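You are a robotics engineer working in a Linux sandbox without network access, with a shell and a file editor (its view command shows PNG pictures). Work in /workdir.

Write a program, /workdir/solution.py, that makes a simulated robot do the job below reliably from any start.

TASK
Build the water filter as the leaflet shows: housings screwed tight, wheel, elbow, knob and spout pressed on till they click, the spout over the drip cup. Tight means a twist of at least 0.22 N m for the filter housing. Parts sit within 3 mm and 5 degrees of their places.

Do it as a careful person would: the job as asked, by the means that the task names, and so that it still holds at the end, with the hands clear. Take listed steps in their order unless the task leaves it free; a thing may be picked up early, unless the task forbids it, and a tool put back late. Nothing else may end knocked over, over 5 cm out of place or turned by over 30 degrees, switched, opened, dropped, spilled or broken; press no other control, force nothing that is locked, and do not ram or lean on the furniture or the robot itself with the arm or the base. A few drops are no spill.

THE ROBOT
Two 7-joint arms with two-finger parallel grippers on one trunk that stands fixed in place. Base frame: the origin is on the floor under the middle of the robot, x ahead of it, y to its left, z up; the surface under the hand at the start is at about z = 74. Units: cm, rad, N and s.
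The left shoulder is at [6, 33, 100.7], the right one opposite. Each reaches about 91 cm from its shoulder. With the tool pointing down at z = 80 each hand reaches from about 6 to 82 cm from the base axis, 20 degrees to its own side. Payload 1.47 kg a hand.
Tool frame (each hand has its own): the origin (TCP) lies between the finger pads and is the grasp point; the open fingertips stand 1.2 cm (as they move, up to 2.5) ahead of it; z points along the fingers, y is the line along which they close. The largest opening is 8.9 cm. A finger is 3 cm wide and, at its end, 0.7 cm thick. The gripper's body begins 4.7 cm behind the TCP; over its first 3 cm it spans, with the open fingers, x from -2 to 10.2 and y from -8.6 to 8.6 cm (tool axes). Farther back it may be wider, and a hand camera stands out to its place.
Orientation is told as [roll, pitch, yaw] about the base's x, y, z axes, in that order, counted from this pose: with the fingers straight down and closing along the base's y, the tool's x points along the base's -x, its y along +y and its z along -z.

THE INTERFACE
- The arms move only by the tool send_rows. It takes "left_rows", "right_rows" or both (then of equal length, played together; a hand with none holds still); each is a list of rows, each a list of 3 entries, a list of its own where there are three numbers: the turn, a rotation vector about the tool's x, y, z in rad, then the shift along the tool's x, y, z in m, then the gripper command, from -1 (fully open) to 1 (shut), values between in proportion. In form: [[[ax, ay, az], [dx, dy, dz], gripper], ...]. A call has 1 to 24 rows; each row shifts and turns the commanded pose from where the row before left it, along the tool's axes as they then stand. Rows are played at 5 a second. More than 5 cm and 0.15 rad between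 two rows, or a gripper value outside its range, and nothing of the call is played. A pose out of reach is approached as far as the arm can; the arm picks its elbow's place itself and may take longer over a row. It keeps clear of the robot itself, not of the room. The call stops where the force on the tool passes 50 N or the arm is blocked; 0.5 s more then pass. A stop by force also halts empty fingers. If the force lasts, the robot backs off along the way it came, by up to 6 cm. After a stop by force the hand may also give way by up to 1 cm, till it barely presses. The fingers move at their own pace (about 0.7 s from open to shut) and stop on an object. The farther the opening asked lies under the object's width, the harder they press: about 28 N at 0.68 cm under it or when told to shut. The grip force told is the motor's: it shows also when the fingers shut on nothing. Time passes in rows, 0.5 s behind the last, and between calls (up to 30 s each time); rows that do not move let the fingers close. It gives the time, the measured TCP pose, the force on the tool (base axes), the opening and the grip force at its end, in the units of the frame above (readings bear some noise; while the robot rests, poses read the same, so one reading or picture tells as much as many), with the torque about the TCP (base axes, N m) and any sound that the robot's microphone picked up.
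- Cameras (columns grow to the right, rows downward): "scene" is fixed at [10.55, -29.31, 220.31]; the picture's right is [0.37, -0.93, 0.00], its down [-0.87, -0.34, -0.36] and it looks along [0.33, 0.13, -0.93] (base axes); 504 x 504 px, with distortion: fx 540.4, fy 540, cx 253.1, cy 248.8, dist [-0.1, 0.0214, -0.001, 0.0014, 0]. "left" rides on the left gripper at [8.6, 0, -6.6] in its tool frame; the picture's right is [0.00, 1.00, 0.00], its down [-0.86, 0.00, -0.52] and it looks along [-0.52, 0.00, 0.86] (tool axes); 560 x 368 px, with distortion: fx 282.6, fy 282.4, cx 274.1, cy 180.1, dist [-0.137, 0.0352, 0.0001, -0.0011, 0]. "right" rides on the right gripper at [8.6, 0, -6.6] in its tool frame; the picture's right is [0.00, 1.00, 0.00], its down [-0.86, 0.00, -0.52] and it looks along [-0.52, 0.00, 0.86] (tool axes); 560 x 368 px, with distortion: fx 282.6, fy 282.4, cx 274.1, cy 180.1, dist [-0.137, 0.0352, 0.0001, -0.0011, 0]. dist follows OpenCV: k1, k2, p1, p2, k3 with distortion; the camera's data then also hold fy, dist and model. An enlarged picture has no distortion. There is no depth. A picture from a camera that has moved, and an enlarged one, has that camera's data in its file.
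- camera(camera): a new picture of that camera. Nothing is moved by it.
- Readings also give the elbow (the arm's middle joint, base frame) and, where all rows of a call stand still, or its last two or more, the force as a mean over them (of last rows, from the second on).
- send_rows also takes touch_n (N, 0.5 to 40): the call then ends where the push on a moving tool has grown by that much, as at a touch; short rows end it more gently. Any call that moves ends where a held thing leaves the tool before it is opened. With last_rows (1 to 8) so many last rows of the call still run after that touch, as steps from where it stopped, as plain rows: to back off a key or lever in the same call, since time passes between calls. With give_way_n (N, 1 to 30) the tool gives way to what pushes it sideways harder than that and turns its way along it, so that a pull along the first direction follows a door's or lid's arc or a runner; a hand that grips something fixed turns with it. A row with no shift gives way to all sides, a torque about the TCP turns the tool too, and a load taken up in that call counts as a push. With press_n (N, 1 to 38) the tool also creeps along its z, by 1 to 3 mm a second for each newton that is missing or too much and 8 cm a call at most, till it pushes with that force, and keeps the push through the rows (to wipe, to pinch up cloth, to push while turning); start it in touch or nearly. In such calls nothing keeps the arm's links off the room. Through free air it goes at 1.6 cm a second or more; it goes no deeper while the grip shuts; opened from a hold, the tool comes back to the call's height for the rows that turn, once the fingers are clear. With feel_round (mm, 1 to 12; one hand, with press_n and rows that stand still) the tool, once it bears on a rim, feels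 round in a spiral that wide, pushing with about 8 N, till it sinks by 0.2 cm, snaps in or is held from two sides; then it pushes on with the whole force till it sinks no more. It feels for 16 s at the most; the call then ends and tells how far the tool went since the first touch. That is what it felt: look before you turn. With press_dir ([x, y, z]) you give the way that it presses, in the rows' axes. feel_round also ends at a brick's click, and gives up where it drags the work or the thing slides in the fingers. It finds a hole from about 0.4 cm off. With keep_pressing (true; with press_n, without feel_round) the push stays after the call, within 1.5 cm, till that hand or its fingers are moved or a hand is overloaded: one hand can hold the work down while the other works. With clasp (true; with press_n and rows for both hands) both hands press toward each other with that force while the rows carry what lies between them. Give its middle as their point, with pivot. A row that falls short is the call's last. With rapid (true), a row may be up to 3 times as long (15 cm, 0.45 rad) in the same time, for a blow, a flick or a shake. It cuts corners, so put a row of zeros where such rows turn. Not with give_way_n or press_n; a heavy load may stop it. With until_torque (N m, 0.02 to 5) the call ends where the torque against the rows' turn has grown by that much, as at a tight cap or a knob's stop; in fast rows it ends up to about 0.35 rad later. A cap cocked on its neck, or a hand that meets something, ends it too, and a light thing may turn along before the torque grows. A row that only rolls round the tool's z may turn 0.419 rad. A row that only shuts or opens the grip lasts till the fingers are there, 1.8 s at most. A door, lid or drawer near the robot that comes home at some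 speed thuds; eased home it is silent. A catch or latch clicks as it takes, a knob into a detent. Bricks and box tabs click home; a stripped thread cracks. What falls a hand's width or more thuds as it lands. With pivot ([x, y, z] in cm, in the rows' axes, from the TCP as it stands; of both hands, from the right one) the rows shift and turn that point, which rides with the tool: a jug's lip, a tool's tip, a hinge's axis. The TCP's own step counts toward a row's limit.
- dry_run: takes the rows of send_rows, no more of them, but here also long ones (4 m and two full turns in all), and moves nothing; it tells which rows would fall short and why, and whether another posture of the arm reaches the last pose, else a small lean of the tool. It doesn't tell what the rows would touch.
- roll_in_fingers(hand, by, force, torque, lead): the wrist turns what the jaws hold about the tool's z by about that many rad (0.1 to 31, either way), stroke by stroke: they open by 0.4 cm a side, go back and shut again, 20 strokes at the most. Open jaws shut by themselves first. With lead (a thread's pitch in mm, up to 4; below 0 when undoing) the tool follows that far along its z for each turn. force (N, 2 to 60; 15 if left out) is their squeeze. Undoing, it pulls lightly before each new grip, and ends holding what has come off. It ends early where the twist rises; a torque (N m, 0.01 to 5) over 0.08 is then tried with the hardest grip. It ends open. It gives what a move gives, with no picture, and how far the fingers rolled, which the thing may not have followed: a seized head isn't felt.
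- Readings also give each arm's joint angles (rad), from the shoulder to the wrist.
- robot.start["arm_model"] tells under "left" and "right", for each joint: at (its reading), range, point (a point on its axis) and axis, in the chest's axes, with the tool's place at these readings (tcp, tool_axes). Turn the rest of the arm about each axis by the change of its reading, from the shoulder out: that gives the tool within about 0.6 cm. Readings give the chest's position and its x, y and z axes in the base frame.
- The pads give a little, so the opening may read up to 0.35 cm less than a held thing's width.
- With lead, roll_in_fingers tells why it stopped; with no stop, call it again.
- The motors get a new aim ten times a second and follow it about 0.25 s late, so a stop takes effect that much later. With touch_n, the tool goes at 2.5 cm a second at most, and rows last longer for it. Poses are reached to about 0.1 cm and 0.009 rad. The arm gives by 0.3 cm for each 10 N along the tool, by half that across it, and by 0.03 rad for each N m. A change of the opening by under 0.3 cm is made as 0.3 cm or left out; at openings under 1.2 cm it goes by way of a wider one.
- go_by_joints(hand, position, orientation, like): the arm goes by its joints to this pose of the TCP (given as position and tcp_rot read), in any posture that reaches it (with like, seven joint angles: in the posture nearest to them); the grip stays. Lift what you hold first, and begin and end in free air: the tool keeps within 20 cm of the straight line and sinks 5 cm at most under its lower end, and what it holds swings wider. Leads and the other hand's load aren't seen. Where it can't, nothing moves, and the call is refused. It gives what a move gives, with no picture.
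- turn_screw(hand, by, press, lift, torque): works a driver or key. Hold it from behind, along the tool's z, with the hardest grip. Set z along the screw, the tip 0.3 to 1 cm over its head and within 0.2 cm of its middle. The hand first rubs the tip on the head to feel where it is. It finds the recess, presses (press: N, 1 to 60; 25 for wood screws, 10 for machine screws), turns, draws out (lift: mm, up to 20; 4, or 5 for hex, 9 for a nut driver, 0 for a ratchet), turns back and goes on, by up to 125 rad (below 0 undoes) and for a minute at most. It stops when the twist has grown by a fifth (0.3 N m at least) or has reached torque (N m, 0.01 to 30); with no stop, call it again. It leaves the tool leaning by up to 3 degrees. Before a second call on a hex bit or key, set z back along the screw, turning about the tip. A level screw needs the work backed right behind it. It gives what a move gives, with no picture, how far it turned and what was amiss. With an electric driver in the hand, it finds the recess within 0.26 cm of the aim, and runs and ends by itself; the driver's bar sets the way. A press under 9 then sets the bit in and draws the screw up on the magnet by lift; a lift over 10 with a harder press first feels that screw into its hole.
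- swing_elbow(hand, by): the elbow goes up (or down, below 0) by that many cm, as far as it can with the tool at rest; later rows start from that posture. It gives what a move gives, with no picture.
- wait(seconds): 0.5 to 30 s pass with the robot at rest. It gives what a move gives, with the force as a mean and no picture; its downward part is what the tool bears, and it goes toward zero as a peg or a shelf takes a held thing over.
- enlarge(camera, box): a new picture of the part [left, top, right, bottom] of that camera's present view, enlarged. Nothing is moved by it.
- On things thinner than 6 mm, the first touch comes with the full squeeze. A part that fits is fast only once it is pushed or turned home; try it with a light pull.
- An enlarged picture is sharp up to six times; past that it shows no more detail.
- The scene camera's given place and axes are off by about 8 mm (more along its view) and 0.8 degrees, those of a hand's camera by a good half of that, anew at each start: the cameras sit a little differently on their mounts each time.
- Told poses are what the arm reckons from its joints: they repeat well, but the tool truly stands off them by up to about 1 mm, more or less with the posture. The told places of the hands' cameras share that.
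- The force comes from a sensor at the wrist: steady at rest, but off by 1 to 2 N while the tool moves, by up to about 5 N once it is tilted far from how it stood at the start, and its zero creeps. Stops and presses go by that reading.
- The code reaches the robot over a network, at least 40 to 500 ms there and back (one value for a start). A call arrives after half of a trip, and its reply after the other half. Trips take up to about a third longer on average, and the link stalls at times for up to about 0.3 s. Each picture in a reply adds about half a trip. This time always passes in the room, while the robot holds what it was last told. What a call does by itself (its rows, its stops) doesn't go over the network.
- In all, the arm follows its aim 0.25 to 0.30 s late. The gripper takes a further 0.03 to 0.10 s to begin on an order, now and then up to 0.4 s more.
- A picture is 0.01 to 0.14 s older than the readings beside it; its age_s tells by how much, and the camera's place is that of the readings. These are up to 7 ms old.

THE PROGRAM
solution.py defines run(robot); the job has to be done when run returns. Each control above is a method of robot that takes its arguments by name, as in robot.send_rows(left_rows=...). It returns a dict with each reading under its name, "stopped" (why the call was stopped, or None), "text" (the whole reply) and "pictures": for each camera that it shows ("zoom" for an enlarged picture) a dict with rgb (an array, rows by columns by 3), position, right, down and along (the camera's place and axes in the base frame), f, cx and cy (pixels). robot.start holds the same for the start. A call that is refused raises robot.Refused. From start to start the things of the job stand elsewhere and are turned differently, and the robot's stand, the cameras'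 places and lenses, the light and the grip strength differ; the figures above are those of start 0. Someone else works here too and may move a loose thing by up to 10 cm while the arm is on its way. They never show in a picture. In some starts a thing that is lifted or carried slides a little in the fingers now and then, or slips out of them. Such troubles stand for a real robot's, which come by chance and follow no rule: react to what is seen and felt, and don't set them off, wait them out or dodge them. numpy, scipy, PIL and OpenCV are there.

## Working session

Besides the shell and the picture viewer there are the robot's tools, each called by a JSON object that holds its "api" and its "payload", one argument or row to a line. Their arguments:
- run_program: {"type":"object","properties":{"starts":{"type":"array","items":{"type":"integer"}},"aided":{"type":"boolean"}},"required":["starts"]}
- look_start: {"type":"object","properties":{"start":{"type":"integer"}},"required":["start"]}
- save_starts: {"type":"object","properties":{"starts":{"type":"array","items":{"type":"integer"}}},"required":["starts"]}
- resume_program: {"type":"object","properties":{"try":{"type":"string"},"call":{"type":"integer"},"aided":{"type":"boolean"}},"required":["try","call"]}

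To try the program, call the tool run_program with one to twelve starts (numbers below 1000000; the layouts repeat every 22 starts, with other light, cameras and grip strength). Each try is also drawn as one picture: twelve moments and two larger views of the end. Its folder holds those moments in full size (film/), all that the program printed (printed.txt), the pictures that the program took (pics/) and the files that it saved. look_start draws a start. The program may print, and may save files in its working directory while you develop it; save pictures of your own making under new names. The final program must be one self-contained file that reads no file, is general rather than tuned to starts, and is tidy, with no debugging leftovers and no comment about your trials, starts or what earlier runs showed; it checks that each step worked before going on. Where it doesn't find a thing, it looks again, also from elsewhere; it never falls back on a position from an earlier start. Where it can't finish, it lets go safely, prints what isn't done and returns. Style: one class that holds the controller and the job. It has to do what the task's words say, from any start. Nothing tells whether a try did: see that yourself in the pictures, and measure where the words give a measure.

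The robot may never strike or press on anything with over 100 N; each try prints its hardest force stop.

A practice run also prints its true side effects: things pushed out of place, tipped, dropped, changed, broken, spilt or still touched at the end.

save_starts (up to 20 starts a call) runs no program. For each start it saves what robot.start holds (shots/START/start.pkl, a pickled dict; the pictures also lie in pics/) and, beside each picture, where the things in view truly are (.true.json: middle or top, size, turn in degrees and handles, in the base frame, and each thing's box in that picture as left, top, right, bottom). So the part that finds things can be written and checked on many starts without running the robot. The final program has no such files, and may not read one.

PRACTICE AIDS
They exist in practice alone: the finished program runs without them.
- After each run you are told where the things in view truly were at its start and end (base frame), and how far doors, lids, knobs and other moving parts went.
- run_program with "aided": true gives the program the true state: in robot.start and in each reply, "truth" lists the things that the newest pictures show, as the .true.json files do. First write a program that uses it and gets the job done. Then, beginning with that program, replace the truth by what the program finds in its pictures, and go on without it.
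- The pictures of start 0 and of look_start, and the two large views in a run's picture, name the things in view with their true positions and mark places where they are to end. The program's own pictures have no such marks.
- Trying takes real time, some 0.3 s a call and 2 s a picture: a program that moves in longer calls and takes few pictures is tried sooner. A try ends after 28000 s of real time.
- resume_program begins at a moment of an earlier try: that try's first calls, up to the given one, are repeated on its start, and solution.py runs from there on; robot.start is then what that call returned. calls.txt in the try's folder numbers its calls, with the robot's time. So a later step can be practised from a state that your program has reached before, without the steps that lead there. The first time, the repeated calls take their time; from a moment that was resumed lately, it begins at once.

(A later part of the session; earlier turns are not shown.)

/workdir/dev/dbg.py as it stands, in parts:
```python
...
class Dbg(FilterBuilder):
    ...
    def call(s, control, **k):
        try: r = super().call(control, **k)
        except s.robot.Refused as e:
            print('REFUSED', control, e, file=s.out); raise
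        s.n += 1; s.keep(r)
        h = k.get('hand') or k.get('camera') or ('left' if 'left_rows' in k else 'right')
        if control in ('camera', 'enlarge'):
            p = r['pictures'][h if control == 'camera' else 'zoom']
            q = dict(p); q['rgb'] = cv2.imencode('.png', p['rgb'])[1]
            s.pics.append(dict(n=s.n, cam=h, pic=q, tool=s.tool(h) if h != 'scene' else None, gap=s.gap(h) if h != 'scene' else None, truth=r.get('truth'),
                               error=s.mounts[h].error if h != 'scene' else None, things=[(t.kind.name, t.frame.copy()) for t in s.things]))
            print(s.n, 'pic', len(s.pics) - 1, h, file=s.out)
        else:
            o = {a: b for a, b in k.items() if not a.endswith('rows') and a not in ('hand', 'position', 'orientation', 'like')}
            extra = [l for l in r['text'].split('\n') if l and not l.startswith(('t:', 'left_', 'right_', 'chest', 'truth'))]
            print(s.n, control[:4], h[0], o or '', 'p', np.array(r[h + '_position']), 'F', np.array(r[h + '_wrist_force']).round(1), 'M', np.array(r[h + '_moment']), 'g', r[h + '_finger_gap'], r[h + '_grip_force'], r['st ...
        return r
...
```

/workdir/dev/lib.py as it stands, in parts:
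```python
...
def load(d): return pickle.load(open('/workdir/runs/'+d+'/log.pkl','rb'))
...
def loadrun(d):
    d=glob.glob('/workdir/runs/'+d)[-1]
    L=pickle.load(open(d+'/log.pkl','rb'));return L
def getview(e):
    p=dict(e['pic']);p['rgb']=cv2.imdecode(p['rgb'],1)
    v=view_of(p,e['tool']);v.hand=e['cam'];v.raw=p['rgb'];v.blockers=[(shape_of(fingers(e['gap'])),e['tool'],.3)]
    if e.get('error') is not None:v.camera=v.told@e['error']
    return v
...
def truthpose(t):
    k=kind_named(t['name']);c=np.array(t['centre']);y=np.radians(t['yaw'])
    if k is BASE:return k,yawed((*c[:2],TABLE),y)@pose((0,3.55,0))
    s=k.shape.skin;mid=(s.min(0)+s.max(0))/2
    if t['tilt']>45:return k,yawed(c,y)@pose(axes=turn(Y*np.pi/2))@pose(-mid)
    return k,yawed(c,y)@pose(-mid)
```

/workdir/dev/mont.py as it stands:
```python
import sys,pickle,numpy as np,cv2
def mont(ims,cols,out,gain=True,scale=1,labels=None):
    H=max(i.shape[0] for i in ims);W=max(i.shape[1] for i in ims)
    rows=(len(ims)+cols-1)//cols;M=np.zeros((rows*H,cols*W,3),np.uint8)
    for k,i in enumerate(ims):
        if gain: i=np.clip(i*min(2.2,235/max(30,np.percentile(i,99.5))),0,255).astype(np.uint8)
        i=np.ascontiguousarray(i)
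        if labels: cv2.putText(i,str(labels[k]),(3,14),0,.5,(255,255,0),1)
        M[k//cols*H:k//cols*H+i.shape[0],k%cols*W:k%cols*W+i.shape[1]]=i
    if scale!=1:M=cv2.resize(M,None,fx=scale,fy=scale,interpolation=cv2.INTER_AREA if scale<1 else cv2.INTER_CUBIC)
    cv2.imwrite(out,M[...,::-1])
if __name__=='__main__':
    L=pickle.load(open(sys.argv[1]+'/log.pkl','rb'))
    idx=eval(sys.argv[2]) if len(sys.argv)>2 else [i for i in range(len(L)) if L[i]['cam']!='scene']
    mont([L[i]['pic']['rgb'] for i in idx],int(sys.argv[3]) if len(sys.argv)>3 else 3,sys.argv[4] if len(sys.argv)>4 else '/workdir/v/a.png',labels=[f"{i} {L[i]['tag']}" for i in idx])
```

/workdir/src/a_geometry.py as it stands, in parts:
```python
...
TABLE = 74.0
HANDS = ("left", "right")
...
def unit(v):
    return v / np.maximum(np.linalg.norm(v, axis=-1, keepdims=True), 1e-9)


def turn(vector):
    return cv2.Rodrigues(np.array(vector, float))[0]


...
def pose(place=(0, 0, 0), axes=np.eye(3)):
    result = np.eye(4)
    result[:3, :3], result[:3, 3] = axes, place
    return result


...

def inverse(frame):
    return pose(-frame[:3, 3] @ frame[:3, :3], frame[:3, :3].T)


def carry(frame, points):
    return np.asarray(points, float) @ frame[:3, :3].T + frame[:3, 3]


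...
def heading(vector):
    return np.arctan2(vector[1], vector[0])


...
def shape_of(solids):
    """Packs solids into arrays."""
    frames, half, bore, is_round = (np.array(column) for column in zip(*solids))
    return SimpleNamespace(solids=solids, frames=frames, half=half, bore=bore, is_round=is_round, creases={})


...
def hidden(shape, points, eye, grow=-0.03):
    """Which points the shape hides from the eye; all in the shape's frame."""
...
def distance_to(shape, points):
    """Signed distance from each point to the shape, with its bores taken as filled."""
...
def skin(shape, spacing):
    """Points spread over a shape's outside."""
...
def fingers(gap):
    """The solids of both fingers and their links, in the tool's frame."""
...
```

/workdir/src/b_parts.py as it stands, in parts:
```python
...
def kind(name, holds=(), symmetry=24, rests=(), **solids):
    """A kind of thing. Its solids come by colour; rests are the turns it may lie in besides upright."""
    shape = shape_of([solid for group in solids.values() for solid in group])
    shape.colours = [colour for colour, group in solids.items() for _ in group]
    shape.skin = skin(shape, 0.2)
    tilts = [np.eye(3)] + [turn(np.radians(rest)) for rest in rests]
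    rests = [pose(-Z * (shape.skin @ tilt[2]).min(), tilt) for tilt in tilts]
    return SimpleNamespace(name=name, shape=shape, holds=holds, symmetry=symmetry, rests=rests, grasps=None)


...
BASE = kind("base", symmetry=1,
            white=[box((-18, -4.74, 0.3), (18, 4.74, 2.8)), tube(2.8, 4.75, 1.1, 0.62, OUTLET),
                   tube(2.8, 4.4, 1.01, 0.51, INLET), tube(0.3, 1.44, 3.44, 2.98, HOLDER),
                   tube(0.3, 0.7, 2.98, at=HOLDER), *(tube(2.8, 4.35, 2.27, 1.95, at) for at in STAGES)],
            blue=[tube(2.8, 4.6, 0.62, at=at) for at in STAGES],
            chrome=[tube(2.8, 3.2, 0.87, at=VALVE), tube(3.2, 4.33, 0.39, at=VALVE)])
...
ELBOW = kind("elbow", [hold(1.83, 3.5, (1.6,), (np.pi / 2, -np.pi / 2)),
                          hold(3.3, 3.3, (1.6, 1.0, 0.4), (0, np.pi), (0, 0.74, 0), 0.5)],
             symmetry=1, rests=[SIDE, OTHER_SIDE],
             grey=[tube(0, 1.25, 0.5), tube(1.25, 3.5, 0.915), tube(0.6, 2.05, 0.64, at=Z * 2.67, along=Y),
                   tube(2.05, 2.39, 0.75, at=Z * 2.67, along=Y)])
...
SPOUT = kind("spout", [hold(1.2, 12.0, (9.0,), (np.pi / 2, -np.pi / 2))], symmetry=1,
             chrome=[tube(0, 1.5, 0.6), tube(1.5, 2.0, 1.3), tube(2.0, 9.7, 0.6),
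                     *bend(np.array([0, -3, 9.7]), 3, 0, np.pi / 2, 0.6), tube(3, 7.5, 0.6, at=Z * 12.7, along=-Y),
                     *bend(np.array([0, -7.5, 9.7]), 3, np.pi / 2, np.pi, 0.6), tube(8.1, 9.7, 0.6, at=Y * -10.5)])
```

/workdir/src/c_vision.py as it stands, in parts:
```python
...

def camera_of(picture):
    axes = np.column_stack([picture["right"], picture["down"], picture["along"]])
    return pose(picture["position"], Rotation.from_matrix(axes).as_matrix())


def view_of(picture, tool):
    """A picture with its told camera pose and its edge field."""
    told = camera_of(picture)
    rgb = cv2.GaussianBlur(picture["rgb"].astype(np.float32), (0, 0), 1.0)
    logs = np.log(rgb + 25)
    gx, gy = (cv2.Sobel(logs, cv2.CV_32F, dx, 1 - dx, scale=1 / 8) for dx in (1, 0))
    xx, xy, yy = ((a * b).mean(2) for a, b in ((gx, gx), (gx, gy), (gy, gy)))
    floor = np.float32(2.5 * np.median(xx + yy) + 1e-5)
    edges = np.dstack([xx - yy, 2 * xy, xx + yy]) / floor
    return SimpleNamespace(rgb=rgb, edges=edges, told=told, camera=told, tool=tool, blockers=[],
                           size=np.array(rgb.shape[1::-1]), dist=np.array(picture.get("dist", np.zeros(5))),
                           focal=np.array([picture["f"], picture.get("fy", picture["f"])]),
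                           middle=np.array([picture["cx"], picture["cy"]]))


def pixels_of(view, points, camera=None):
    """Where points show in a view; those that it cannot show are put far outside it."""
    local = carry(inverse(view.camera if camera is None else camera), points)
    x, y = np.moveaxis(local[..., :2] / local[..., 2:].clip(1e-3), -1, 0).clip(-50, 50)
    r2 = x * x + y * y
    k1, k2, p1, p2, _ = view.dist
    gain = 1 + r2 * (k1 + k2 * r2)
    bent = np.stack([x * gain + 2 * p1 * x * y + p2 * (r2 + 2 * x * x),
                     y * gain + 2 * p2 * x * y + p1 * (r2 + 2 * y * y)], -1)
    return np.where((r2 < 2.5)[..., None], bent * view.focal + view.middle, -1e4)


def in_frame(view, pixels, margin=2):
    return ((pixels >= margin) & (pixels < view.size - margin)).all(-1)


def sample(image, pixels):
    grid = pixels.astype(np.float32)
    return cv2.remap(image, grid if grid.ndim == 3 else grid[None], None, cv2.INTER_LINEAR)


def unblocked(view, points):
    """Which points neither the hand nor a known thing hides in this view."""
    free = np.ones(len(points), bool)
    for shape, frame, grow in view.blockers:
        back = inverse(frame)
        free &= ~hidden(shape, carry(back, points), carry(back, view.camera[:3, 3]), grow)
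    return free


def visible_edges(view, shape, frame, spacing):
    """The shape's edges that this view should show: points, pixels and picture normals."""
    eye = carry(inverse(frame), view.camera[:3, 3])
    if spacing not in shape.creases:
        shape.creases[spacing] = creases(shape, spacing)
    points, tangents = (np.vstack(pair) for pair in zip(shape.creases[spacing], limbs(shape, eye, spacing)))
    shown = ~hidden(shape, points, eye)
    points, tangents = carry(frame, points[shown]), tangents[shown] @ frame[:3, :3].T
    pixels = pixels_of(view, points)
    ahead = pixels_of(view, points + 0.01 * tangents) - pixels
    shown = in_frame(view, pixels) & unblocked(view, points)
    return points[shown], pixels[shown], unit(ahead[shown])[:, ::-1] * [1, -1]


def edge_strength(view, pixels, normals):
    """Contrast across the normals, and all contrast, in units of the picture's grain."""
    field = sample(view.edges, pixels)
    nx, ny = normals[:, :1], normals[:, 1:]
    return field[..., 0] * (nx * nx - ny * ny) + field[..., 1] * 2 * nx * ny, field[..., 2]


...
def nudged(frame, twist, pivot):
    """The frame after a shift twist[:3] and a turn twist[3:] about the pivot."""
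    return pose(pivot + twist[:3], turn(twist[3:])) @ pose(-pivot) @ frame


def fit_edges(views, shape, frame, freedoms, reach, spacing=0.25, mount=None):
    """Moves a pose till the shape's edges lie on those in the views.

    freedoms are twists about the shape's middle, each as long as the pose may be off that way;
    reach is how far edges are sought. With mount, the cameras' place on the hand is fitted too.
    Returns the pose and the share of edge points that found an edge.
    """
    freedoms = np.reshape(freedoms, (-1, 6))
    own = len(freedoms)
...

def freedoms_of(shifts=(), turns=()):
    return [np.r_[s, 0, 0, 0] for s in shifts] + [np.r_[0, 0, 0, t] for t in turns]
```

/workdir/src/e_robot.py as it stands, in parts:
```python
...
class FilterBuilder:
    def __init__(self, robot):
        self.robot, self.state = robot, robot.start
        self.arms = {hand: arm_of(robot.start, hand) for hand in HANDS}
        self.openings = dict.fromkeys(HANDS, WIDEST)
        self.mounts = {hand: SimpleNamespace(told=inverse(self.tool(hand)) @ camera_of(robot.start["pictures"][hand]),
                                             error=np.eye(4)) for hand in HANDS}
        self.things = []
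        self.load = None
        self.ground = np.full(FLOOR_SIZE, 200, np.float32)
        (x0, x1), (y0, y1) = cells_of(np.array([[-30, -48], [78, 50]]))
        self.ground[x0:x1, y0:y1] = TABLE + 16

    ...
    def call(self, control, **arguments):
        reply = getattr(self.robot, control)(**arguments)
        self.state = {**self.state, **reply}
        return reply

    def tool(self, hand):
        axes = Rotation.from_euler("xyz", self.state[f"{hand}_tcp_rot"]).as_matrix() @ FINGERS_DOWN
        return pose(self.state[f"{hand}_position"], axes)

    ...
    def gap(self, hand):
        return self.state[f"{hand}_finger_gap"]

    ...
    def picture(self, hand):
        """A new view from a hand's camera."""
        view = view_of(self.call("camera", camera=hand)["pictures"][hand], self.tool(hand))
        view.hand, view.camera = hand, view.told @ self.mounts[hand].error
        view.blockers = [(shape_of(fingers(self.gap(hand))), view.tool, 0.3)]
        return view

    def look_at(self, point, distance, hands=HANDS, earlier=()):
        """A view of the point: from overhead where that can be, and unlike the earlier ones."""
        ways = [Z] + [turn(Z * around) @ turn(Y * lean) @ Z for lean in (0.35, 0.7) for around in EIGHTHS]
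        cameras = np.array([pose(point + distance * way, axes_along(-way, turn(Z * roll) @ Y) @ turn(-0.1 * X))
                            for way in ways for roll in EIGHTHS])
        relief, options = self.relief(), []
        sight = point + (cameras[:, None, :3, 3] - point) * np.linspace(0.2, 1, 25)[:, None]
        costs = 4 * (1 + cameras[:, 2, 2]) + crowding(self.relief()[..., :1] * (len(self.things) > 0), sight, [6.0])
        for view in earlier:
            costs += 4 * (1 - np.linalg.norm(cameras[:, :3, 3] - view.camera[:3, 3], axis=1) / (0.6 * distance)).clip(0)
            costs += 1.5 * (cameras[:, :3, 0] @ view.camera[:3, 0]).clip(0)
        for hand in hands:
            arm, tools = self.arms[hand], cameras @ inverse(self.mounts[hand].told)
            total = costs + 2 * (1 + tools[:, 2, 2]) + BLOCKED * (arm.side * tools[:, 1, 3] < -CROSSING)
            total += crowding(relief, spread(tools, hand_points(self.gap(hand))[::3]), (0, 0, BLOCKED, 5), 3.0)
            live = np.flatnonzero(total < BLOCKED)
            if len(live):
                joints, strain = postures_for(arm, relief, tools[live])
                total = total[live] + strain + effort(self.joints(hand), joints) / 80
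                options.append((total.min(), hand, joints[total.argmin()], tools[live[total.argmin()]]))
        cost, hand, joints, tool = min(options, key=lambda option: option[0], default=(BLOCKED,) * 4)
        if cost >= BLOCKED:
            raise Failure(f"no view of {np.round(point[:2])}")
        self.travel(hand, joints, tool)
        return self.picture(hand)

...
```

View /workdir/v/a.png

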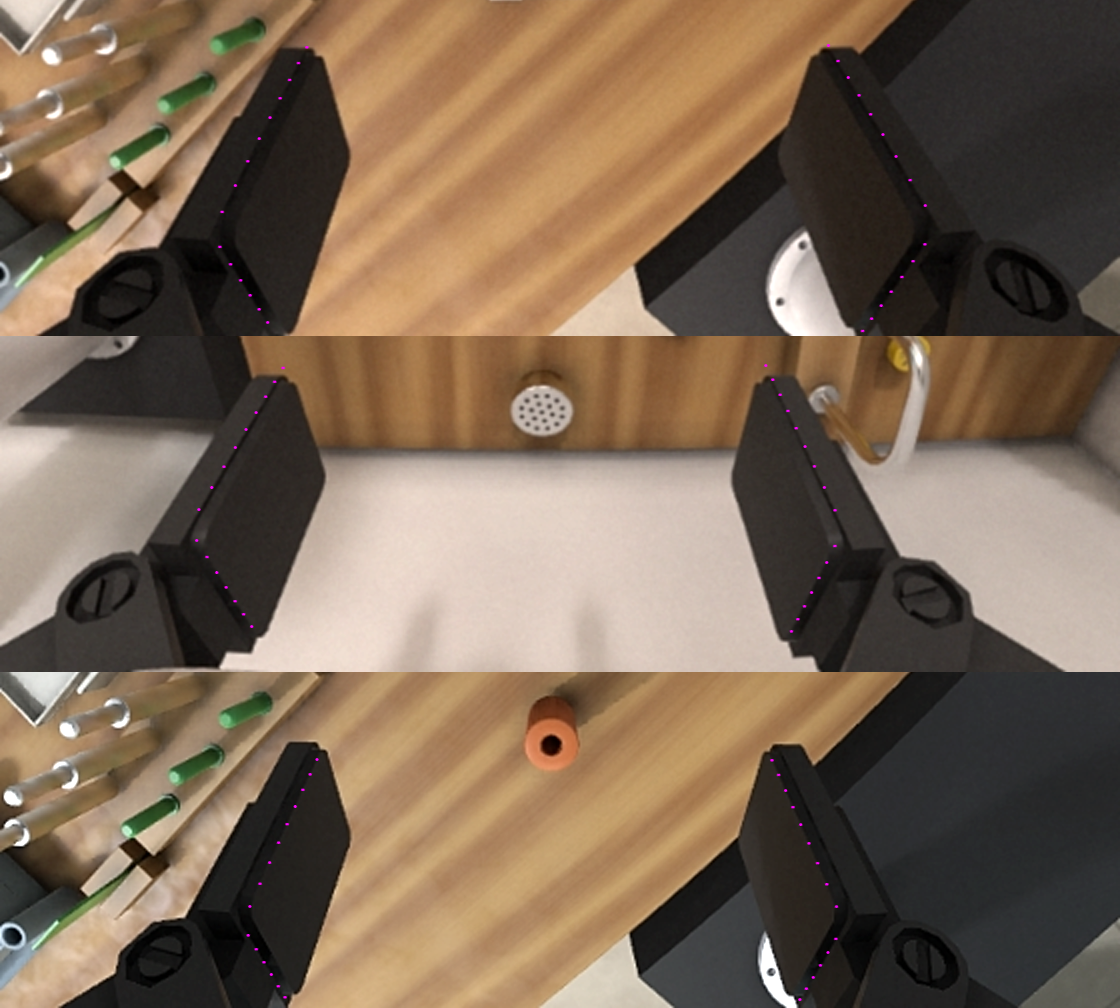

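```bash
cd /workdir; python - <<'E'
s=open('/workdir/src/c_vision.py').read()
a=s.index('def fit_edges');b=s.index('def freedoms_of')
s=s[:a]+'''def fit_edges(views, shape, frame, freedoms, reach, spacing=0.25, lenses=()):
    """Moves a pose till the shape's edges lie on those in the views.

    freedoms are twists about the shape's middle, each as long as the pose may be off that way;
    reach is how far edges are sought. The places of the given lenses on their hands are fitted too.
    Returns the pose and the share of edge points that found an edge.
    """
    freedoms = np.reshape(freedoms, (-1, 6))
    start, pivot = frame, carry(frame, shape.frames[:, :3, 3].mean(0))
    own, play = len(freedoms), np.array([0.45] * 3 + [0.007] * 3)
    values = np.concatenate([np.zeros(own), *(lens.error / play for lens in lenses)])
    for width in reach * np.array([1, 0.5, 0.25, 0.12]):
        rows, offsets, strengths, scales = [], [], [], []
        for view in views:
            points, pixels, normals = visible_edges(view, shape, frame, spacing)
            if len(points) < 5:
                continue
            scale = view.focal[0] / np.linalg.norm(points - view.camera[:3, 3], axis=1).mean()
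            moved = [pixels_of(view, carry(nudged(np.eye(4), 1e-3 * twist, pivot), points)) for twist in freedoms]
            moved += [pixels_of(view, points, view.camera @ twisted(1e-3 * twist)) if lens is view.lens else pixels
                      for lens in lenses for twist in np.diag(play)]
            rows.append(np.stack([((m - pixels) * normals).sum(1) for m in moved], 1) * 1e3 / scale)
            steps = np.linspace(-1, 1, 41) * max(2.5 * width * scale, 4)
            across = edge_strength(view, pixels[:, None] + steps[:, None] * normals[:, None], normals)[0]
            before, peak, after = across[:, :-2], across[:, 1:-1], across[:, 2:]
            fine = 0.5 * (before - after) / np.minimum(before - 2 * peak + after, -1e-6)
            offsets.append((steps[1:-1] + fine.clip(-1, 1) * (steps[1] - steps[0])) / scale)
            strengths.append(np.where((peak > before) & (peak >= after), peak.clip(0) / (peak.clip(0) + 8), 0))
            scales.append(np.full((len(points), 1), max(width, 0.7 / scale, 0.03)))
        if not rows:
            return start, 0.0
        rows, offsets, strengths, scales = (np.vstack(v) for v in (rows, offsets, strengths, scales))
        change = np.zeros_like(values)
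        for _ in range(6):
            weights = strengths * np.exp(-0.5 * ((offsets - (rows @ change)[:, None]) / scales) ** 2)
            found = weights.max(1)
            goal = (weights ** 2 * offsets).sum(1) / ((weights ** 2).sum(1) + 1e-9)
            trust = found / (found + 0.25) / scales[:, 0] ** 2 * spacing / 2
            change = np.linalg.solve(rows.T @ (rows * trust[:, None]) + np.eye(len(values)),
                                     rows.T @ (goal * trust) - values)
        values += change
        frame = nudged(start, values[:own] @ freedoms, pivot)
        for lens, error in zip(lenses, values[own:].reshape(-1, 6)):
            lens.error = error * play
    return frame, found.mean()


'''+s[b:]
a=s.index('def view_of');b=s.index('def pixels_of')
s=s[:a]+'''def view_of(picture, lens, tool, gap):
    """A picture with its told camera pose, its edge field and the fingers that stand in it."""
    logs = np.log(cv2.GaussianBlur(picture["rgb"].astype(np.float32), (0, 0), 1.0) + 25)
    gx, gy = (cv2.Sobel(logs, cv2.CV_32F, dx, 1 - dx, scale=1 / 8) for dx in (1, 0))
    xx, xy, yy = ((a * b).mean(2) for a, b in ((gx, gx), (gx, gy), (gy, gy)))
    grain = np.float32(2.5 * np.median(xx + yy) + 1e-5)
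    return SimpleNamespace(rgb=picture["rgb"], edges=np.dstack([xx - yy, 2 * xy, xx + yy]) / grain, lens=lens,
                           told=camera_of(picture), tool=tool, blockers=[(shape_of(fingers(gap)), tool, 0.3)],
                           size=np.array(logs.shape[1::-1]), dist=picture["dist"],
                           focal=np.array([picture["f"], picture["fy"]]), middle=np.array([picture["cx"], picture["cy"]]))


def camera_in(view):
    """Where the camera truly was, by what is known of its lens's place on the hand."""
    return view.told @ twisted(view.lens.error)


'''+s[b:]
s=s.replace('view.camera[','camera_in(view)[').replace('view.camera ','camera_in(view) ')
open('/workdir/src/c_vision.py','w').write(s)
s=open('/workdir/src/a_geometry.py').read()
s=s.replace('def inverse(','def twisted(twist):\n    return pose(twist[:3], turn(twist[3:]))\n\n\ndef inverse(');open('/workdir/src/a_geometry.py','w').write(s)
s=open('/workdir/src/b_parts.py').read()
s=s.replace('''    shape.colours = [colour for colour, group in solids.items() for _ in group]
    shape.skin = skin(shape, 0.2)
''','''    shape.skin = skin(shape, 0.2)
    shape.coats = {colour: skin(shape_of(group), shape.half.max() ** 0.5 / 3) for colour, group in solids.items()}
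''');open('/workdir/src/b_parts.py','w').write(s)
s=open('/workdir/src/e_robot.py').read()
s=s.replace('''        self.mounts = {hand: SimpleNamespace(told=inverse(self.tool(hand)) @ camera_of(robot.start["pictures"][hand]),
                                             error=np.eye(4)) for hand in HANDS}''','''        self.lenses = {hand: SimpleNamespace(told=inverse(self.tool(hand)) @ camera_of(robot.start["pictures"][hand]),
                                             error=np.zeros(6), wood=None) for hand in HANDS}''')
a=s.index('        view = view_of(');b=s.index('    def look_at')
s=s[:a]+'''        picture = self.call("camera", camera=hand)["pictures"][hand]
        return view_of(picture, self.lenses[hand], self.tool(hand), self.gap(hand))

'''+s[b:]
s=s.replace('self.mounts','self.lenses').replace('view.camera[','view.told[');open('/workdir/src/e_robot.py','w').write(s)
s=open('/workdir/dev/dbg.py').read()
s=s.replace("error=s.mounts[h].error if h != 'scene' else None","lens=dict(vars(s.lenses[h])) if h != 'scene' else None");open('/workdir/dev/dbg.py','w').write(s)
s=open('/workdir/dev/lib.py').read()
a=s.index('def getview');b=s.index('KINDS=')
s=s[:a]+'''def getview(e,lens=None):
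    p=dict(e['pic']);p['rgb']=cv2.imdecode(p['rgb'],1)
    v=view_of(p,lens or SimpleNamespace(**e['lens']),e['tool'],e['gap']);v.hand=e['cam'];v.raw=p['rgb']
    return v
def survey(n,cal=True):
    L=loadrun('01[12]_start%d'%n);ls={h:SimpleNamespace(error=np.zeros(6),wood=None) for h in HANDS}
    if cal:
        c=pickle.load(open('/workdir/dev/cal.pkl','rb'))
        for h in HANDS:ls[h].error=c[n,h]
    return L,[getview(e,ls[e['cam']]) for e in L['pics']],ls
'''+s[b:];open('/workdir/dev/lib.py','w').write(s)
E
cat > dev/t2.py <<'E'
from lib import *
cal={};o=[]
for n in range(22,42):
    L,V,ls=survey(n,False)
    k,B=truthpose([t for t in L['truth'] if 'base' in t['name']][0]);F=B
    for r in (.8,.3): F,sh=fit_edges(V,BASE.shape,F,freedoms_of([X,Y],[Z*.03]),r,.4,list(ls.values()))
    for h in HANDS:cal[n,h]=ls[h].error
    cal[n]=F
    F2,_=fit_edges(V,BASE.shape,F,freedoms_of([X,Y,Z],[Z*.03]),.3,.4,list(ls.values()))
    o.append([*(F-B)[:2,3],np.degrees(heading((inverse(B)@F)[:,0])),F2[2,3]-74,*cal[n,'left'],*cal[n,'right'],ls['left'].error[2]])
o=np.array(o);print(o.mean(0),'\n',o.std(0))
pickle.dump(cal,open('cal.pkl','wb'))
E
cat > dev/t4.py <<'E'
from lib import *
import collections
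S=collections.defaultdict(list);off=collections.defaultdict(list)
for n in range(22,42):
    L,V,ls=survey(n)
    g=np.stack(np.meshgrid(np.arange(35,75,1.),np.arange(-40,40,1.),[74.]),-1).reshape(-1,3)
    for h in HANDS:
        c=[]
        for v in V:
            if v.hand==h:
                p=pixels_of(v,g);m=in_frame(v,p)&unblocked(v,g);c.append(sample(v.rgb,p[m])[0])
        ls[h].wood=np.median(np.vstack(c),0);S['woodrgb'].append(ls[h].wood[None]);S['wood'].append(np.log((np.vstack(c)[::10]+8.)/(ls[h].wood+8)))
    for t in L['truth']:
        try:k,F=truthpose(t)
        except IndexError:continue
        if k in(ELBOW,SPOUT):continue
        F2,sh=fit_edges(V,k.shape,F,freedoms_of([X*.3,Y*.3],[Z*.02]),.3)
        off[k.name].append([*(F2-F)[:2,3],sh])
        for v in V:
            eye=carry(inverse(F2),camera_in(v)[:3,3])
            for col,pts in k.shape.coats.items():
                P=carry(F2,pts[~hidden(k.shape,pts,eye)]);p=pixels_of(v,P);m=in_frame(v,p)&unblocked(v,P)
                if m.sum()>5:S[k.name+' '+col].append(np.log((sample(v.rgb,p[m])[0][::3]+8.)/(v.lens.wood+8)))
M=np.array([[1/3,1/3,1/3],[1,0,-1],[-.5,1,-.5]])
for k,l in S.items():
    a=np.vstack(l)
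    if k!='woodrgb':a=a@M.T
    print('%-26s'%k,*[np.percentile(a[:,i],[10,30,50,70,90]).round(2) for i in range(3)])
for k,l in off.items():print(k,len(l),np.mean(l,0).round(2),np.std(l,0).round(2))
pickle.dump(S,open('colours.pkl','wb'))
E
cd dev; python t2.py; python t4.py
```

```text
[-0.052  0.076  0.017 -0.036  0.077  0.032 -0.295 -0.003 -0.001  0.001  0.066  0.017 -0.191 -0.     0.002 -0.    -0.27 ] 
 [0.082 0.054 0.277 0.092 0.23  0.266 0.505 0.005 0.006 0.005 0.346 0.261 0.435 0.005 0.005 0.003 0.526]
woodrgb                    [109.9 120.  126.5 131.3 139.3] [ 85.9  90.   95.   99.  105.1] [56.9 59.7 62.5 65.9 75. ]
wood                       [-0.41 -0.14  0.    0.14  0.49] [-0.57 -0.21  0.01  0.07  0.13] [-0.05 -0.03 -0.01  0.01  0.03]
base white                 [-0.39  0.05  0.29  0.45  0.59] [-0.59 -0.56 -0.52 -0.48 -0.22] [-0.05 -0.04 -0.04 -0.03 -0.02]
base blue                  [-0.8  -0.56 -0.39 -0.23 -0.07] [-1.47 -1.13 -0.97 -0.83 -0.69] [-0.11 -0.09 -0.08 -0.07 -0.05]
base chrome                [-0.03  0.13  0.22  0.32  0.46] [-0.59 -0.57 -0.53 -0.51 -0.47] [-0.05 -0.05 -0.04 -0.03 -0.02]
sealing ring red           [-0.76 -0.43 -0.26 -0.13  0.04] [-0.07  0.15  0.3   0.41  0.55] [-0.42 -0.33 -0.25 -0.17 -0.07]
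sediment cartridge white   [-0.21  0.04  0.22  0.44  0.66] [-0.52 -0.45 -0.39 -0.32 -0.22] [-0.05 -0.04 -0.04 -0.03 -0.02]
cartridge cap blue         [-0.66 -0.46 -0.34 -0.25 -0.12] [-1.57 -1.46 -1.33 -0.91 -0.51] [-0.14 -0.11 -0.09 -0.07 -0.04]
carbon cartridge black     [-1.36 -1.12 -0.8  -0.56 -0.22] [-0.58 -0.49 -0.39 -0.21 -0.07] [-0.08 -0.06 -0.05 -0.03 -0.01]
mineral cartridge orange   [-0.78 -0.55 -0.35 -0.12  0.09] [0.08 0.29 0.41 0.51 0.62] [-0.12 -0.1  -0.08 -0.07 -0.04]
top bar blue               [-0.91 -0.62 -0.4  -0.24 -0.1 ] [-1.55 -1.4  -1.2  -0.88 -0.47] [-0.15 -0.12 -0.1  -0.08 -0.05]
spout collar chrome        [-0.79 -0.43 -0.18  0.16  0.39] [-0.53 -0.44 -0.28  0.06  0.21] [-0.05 -0.04 -0.02  0.01  0.05]
drip cup grey              [-0.79 -0.52 -0.35 -0.19  0.01] [-0.63 -0.58 -0.53 -0.36 -0.13] [-0.07 -0.06 -0.05 -0.04 -0.02]
drip grid chrome           [-0.64 -0.41 -0.19  0.17  0.41] [-0.55 -0.49 -0.19  0.11  0.21] [-0.05 -0.04 -0.02  0.02  0.05]
filter housing glass       [-0.31 -0.04  0.1   0.25  0.64] [-0.72 -0.57 -0.47 -0.32 -0.  ] [-0.05 -0.04 -0.04 -0.03 -0.01]
filter housing white       [-0.09  0.02  0.1   0.18  0.3 ] [-0.76 -0.69 -0.58 -0.45 -0.18] [-0.05 -0.04 -0.03 -0.02 -0.01]
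base 20 [-0.05  0.07  0.4 ] [0.08 0.05 0.02]
sealing ring 60 [-0.01  0.    0.39] [0.11 0.1  0.04]
sediment cartridge 20 [-0.04  0.06  0.46] [0.09 0.06 0.05]
cartridge cap 60 [-0.05 -0.06  0.4 ] [0.11 0.08 0.05]
carbon cartridge 20 [-0.06  0.07  0.53] [0.08 0.08 0.08]
mineral cartridge 20 [-0.05  0.11  0.42] [0.1  0.08 0.08]
top bar 20 [0.1  0.05 0.45] [0.1  0.06 0.05]
spout collar 20 [-0.02 -0.13  0.33] [0.22 0.09 0.03]
drip cup 20 [-0.06 -0.1   0.37] [0.1  0.12 0.05]
drip grid 20 [-0.03 -0.04  0.44] [0.07 0.06 0.04]
filter housing 47 [0.02 0.08 0.11] [0.23 0.23 0.03]
```

```bash
cd /workdir; sed -i 's/turn(Y\*np.pi\/2))@pose(-mid)/turn(-Y*np.pi\/2))@pose(-mid)/' dev/lib.py
python - <<'E'
s=open('/workdir/src/c_vision.py').read()
s=s.replace('''    grain = np.float32(2.5 * np.median(xx + yy) + 1e-5)
    return SimpleNamespace(rgb=picture["rgb"], edges=np.dstack([xx - yy, 2 * xy, xx + yy]) / grain, lens=lens,
                           told=camera_of(picture), tool=tool, blockers=[(shape_of(fingers(gap)), tool, 0.3)],
                           size=np.array(logs.shape[1::-1]), dist=picture["dist"],
                           focal=np.array([picture["f"], picture["fy"]]), middle=np.array([picture["cx"], picture["cy"]]))
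''','''    grain = np.float32(2.5 * np.median(xx + yy) + 1e-5)
    view = SimpleNamespace(tones=np.log(picture["rgb"].astype(np.float32) + 8) @ TONE_AXES, lens=lens, tool=tool,
                           edges=np.dstack([xx - yy, 2 * xy, xx + yy]) / grain, told=camera_of(picture),
                           size=np.array(logs.shape[1::-1]), dist=picture["dist"], blockers=[],
                           focal=np.array([picture["f"], picture["fy"]]),
                           middle=np.array([picture["cx"], picture["cy"]]))
    view.clear = np.ones(logs.shape[:2], np.float32)
    for solid in fingers(gap):
        outline = pixels_of(view, carry(tool, skin(shape_of([solid]), 1.0)))
        outline = outline[in_frame(view, outline, -300)].round().astype(np.int32)
        if len(outline):
            cv2.fillConvexPoly(view.clear, cv2.convexHull(outline), 0)
    view.clear = cv2.erode(view.clear, np.ones((9, 9)), borderValue=0)
    return view
''')
s=s.replace('''def camera_of(''','''TONE_AXES = np.float32([[1 / 3, 1, -0.5], [1 / 3, 0, 1], [1 / 3, -1, -0.5]])
COLOURS = {  # brightness, warmth and greenness beside the table's wood: means, then spreads
    "wood": ((-0.1, 0.03, 0.0), (0.7, 0.17, 0.06)), "white": ((0.4, -0.5, -0.04), (0.35, 0.18, 0.06)),
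    "grey": ((-0.3, -0.6, -0.05), (0.35, 0.15, 0.06)), "black": ((-1.05, -0.48, -0.05), (0.4, 0.2, 0.08)),
    "glass": ((0.05, -0.72, -0.03), (0.3, 0.18, 0.06)), "chrome": ((0.1, -0.48, -0.04), (0.7, 0.22, 0.07)),
    "blue": ((-0.4, -1.42, -0.1), (0.5, 0.35, 0.12)), "red": ((-0.25, 0.4, -0.36), (0.5, 0.3, 0.14)),
    "orange": ((-0.25, 0.48, -0.1), (0.5, 0.2, 0.07)), "yellow": ((0.0, 0.65, 0.3), (0.5, 0.35, 0.14)),
    "green": ((-0.5, -0.8, 0.45), (0.5, 0.35, 0.2))}


def camera_of(''')
s=s.replace('''    """Which points neither the hand nor a known thing hides in this view."""
    free = np.ones(len(points), bool)
    for shape, frame, grow in view.blockers:
        back = inverse(frame)
        free &= ~hidden(shape, carry(back, points), carry(back, camera_in(view)[:3, 3]), grow)
    return free
''','''    """Which points lie in the picture, with neither the fingers nor a known thing before them."""
    if not len(points):
        return np.zeros(0, bool)
    free = sample(view.clear, pixels_of(view, points))[0] > 0.5
    eye, middle = camera_in(view)[:3, 3], points.mean(0)
    sight = eye + np.linspace(0, 1, 30)[:, None] * (middle - eye)
    for shape, frame in view.blockers:
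        back = inverse(frame)
        if distance_to(shape, carry(back, sight)).min() < np.linalg.norm(points - middle, axis=1).max() + 1:
            free &= ~hidden(shape, carry(back, points), carry(back, eye), -0.08)
    return free
''')
s=s.replace('shown = in_frame(view, pixels) & unblocked(view, points)','shown = unblocked(view, points)')
s+='''

# ---------------------------------------------------------------- finding things

MAP_LOW, MAP_CELL = np.array([22.0, -72.0]), 0.4
MAP = MAP_LOW + MAP_CELL * np.stack(np.meshgrid(np.arange(210), np.arange(340), indexing="ij"), -1)


def likeness(tones, colour):
    mean, deviation = np.float32(COLOURS[colour])
    return np.exp(-0.5 * np.square((tones - mean) / deviation) @ np.ones(3, np.float32))


def from_above(view, height):
    """The view's tones on a level plane over the map, and how well each cell is seen."""
    points = np.dstack([MAP, np.full(MAP.shape[:2], TABLE + height)])[::5, ::5]
    coarse = pixels_of(view, points).astype(np.float32)
    spots = np.dstack(np.meshgrid(np.arange(MAP.shape[1]), np.arange(MAP.shape[0]))) / 5
    pixels = sample(coarse, spots)
    steepness = sample(np.float32(unit(camera_in(view)[:3, 3] - points)[..., 2]), spots)
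    return sample(view.tones, pixels) - view.lens.wood, sample(view.clear, pixels) * steepness ** 3


def wood_tone(views):
    """The table's tone for a lens: the commonest warm one in its views."""
    tones = np.vstack([view.tones[::4, ::4][view.clear[::4, ::4] > 0] for view in views])
    warm = tones[tones[:, 1] > np.percentile(tones[:, 1], 90) - 0.25]
    return np.median(warm, 0)
'''
open('/workdir/src/c_vision.py','w').write(s)
s=open('/workdir/dev/lib.py').read()
s=s.replace("    return L,[getview(e,ls[e['cam']]) for e in L['pics']],ls","    V=[getview(e,ls[e['cam']]) for e in L['pics']]\n    for h in HANDS:ls[h].wood=wood_tone([v for v in V if v.hand==h])\n    return L,V,ls");open('/workdir/dev/lib.py','w').write(s)
E
cat > dev/t5.py <<'E'
from lib import *
ims=[]
for n in range(22,42):
    L,V,ls=survey(n);t=time.time()
    A=[from_above(v,0) for v in V]
    w=np.max([likeness(a,'wood')*(b>.1) for a,b in A],0)
    ims.append(np.dstack([w*255]*3).astype(np.uint8)[::-1,::-1])
print(time.time()-t,ls['left'].wood)
mont(ims,4,'../v/a.png',gain=False,labels=range(22,42))
E
cd dev; python t5.py
```

```text
0.06385588645935059 [4.569 0.777 0.055]
```

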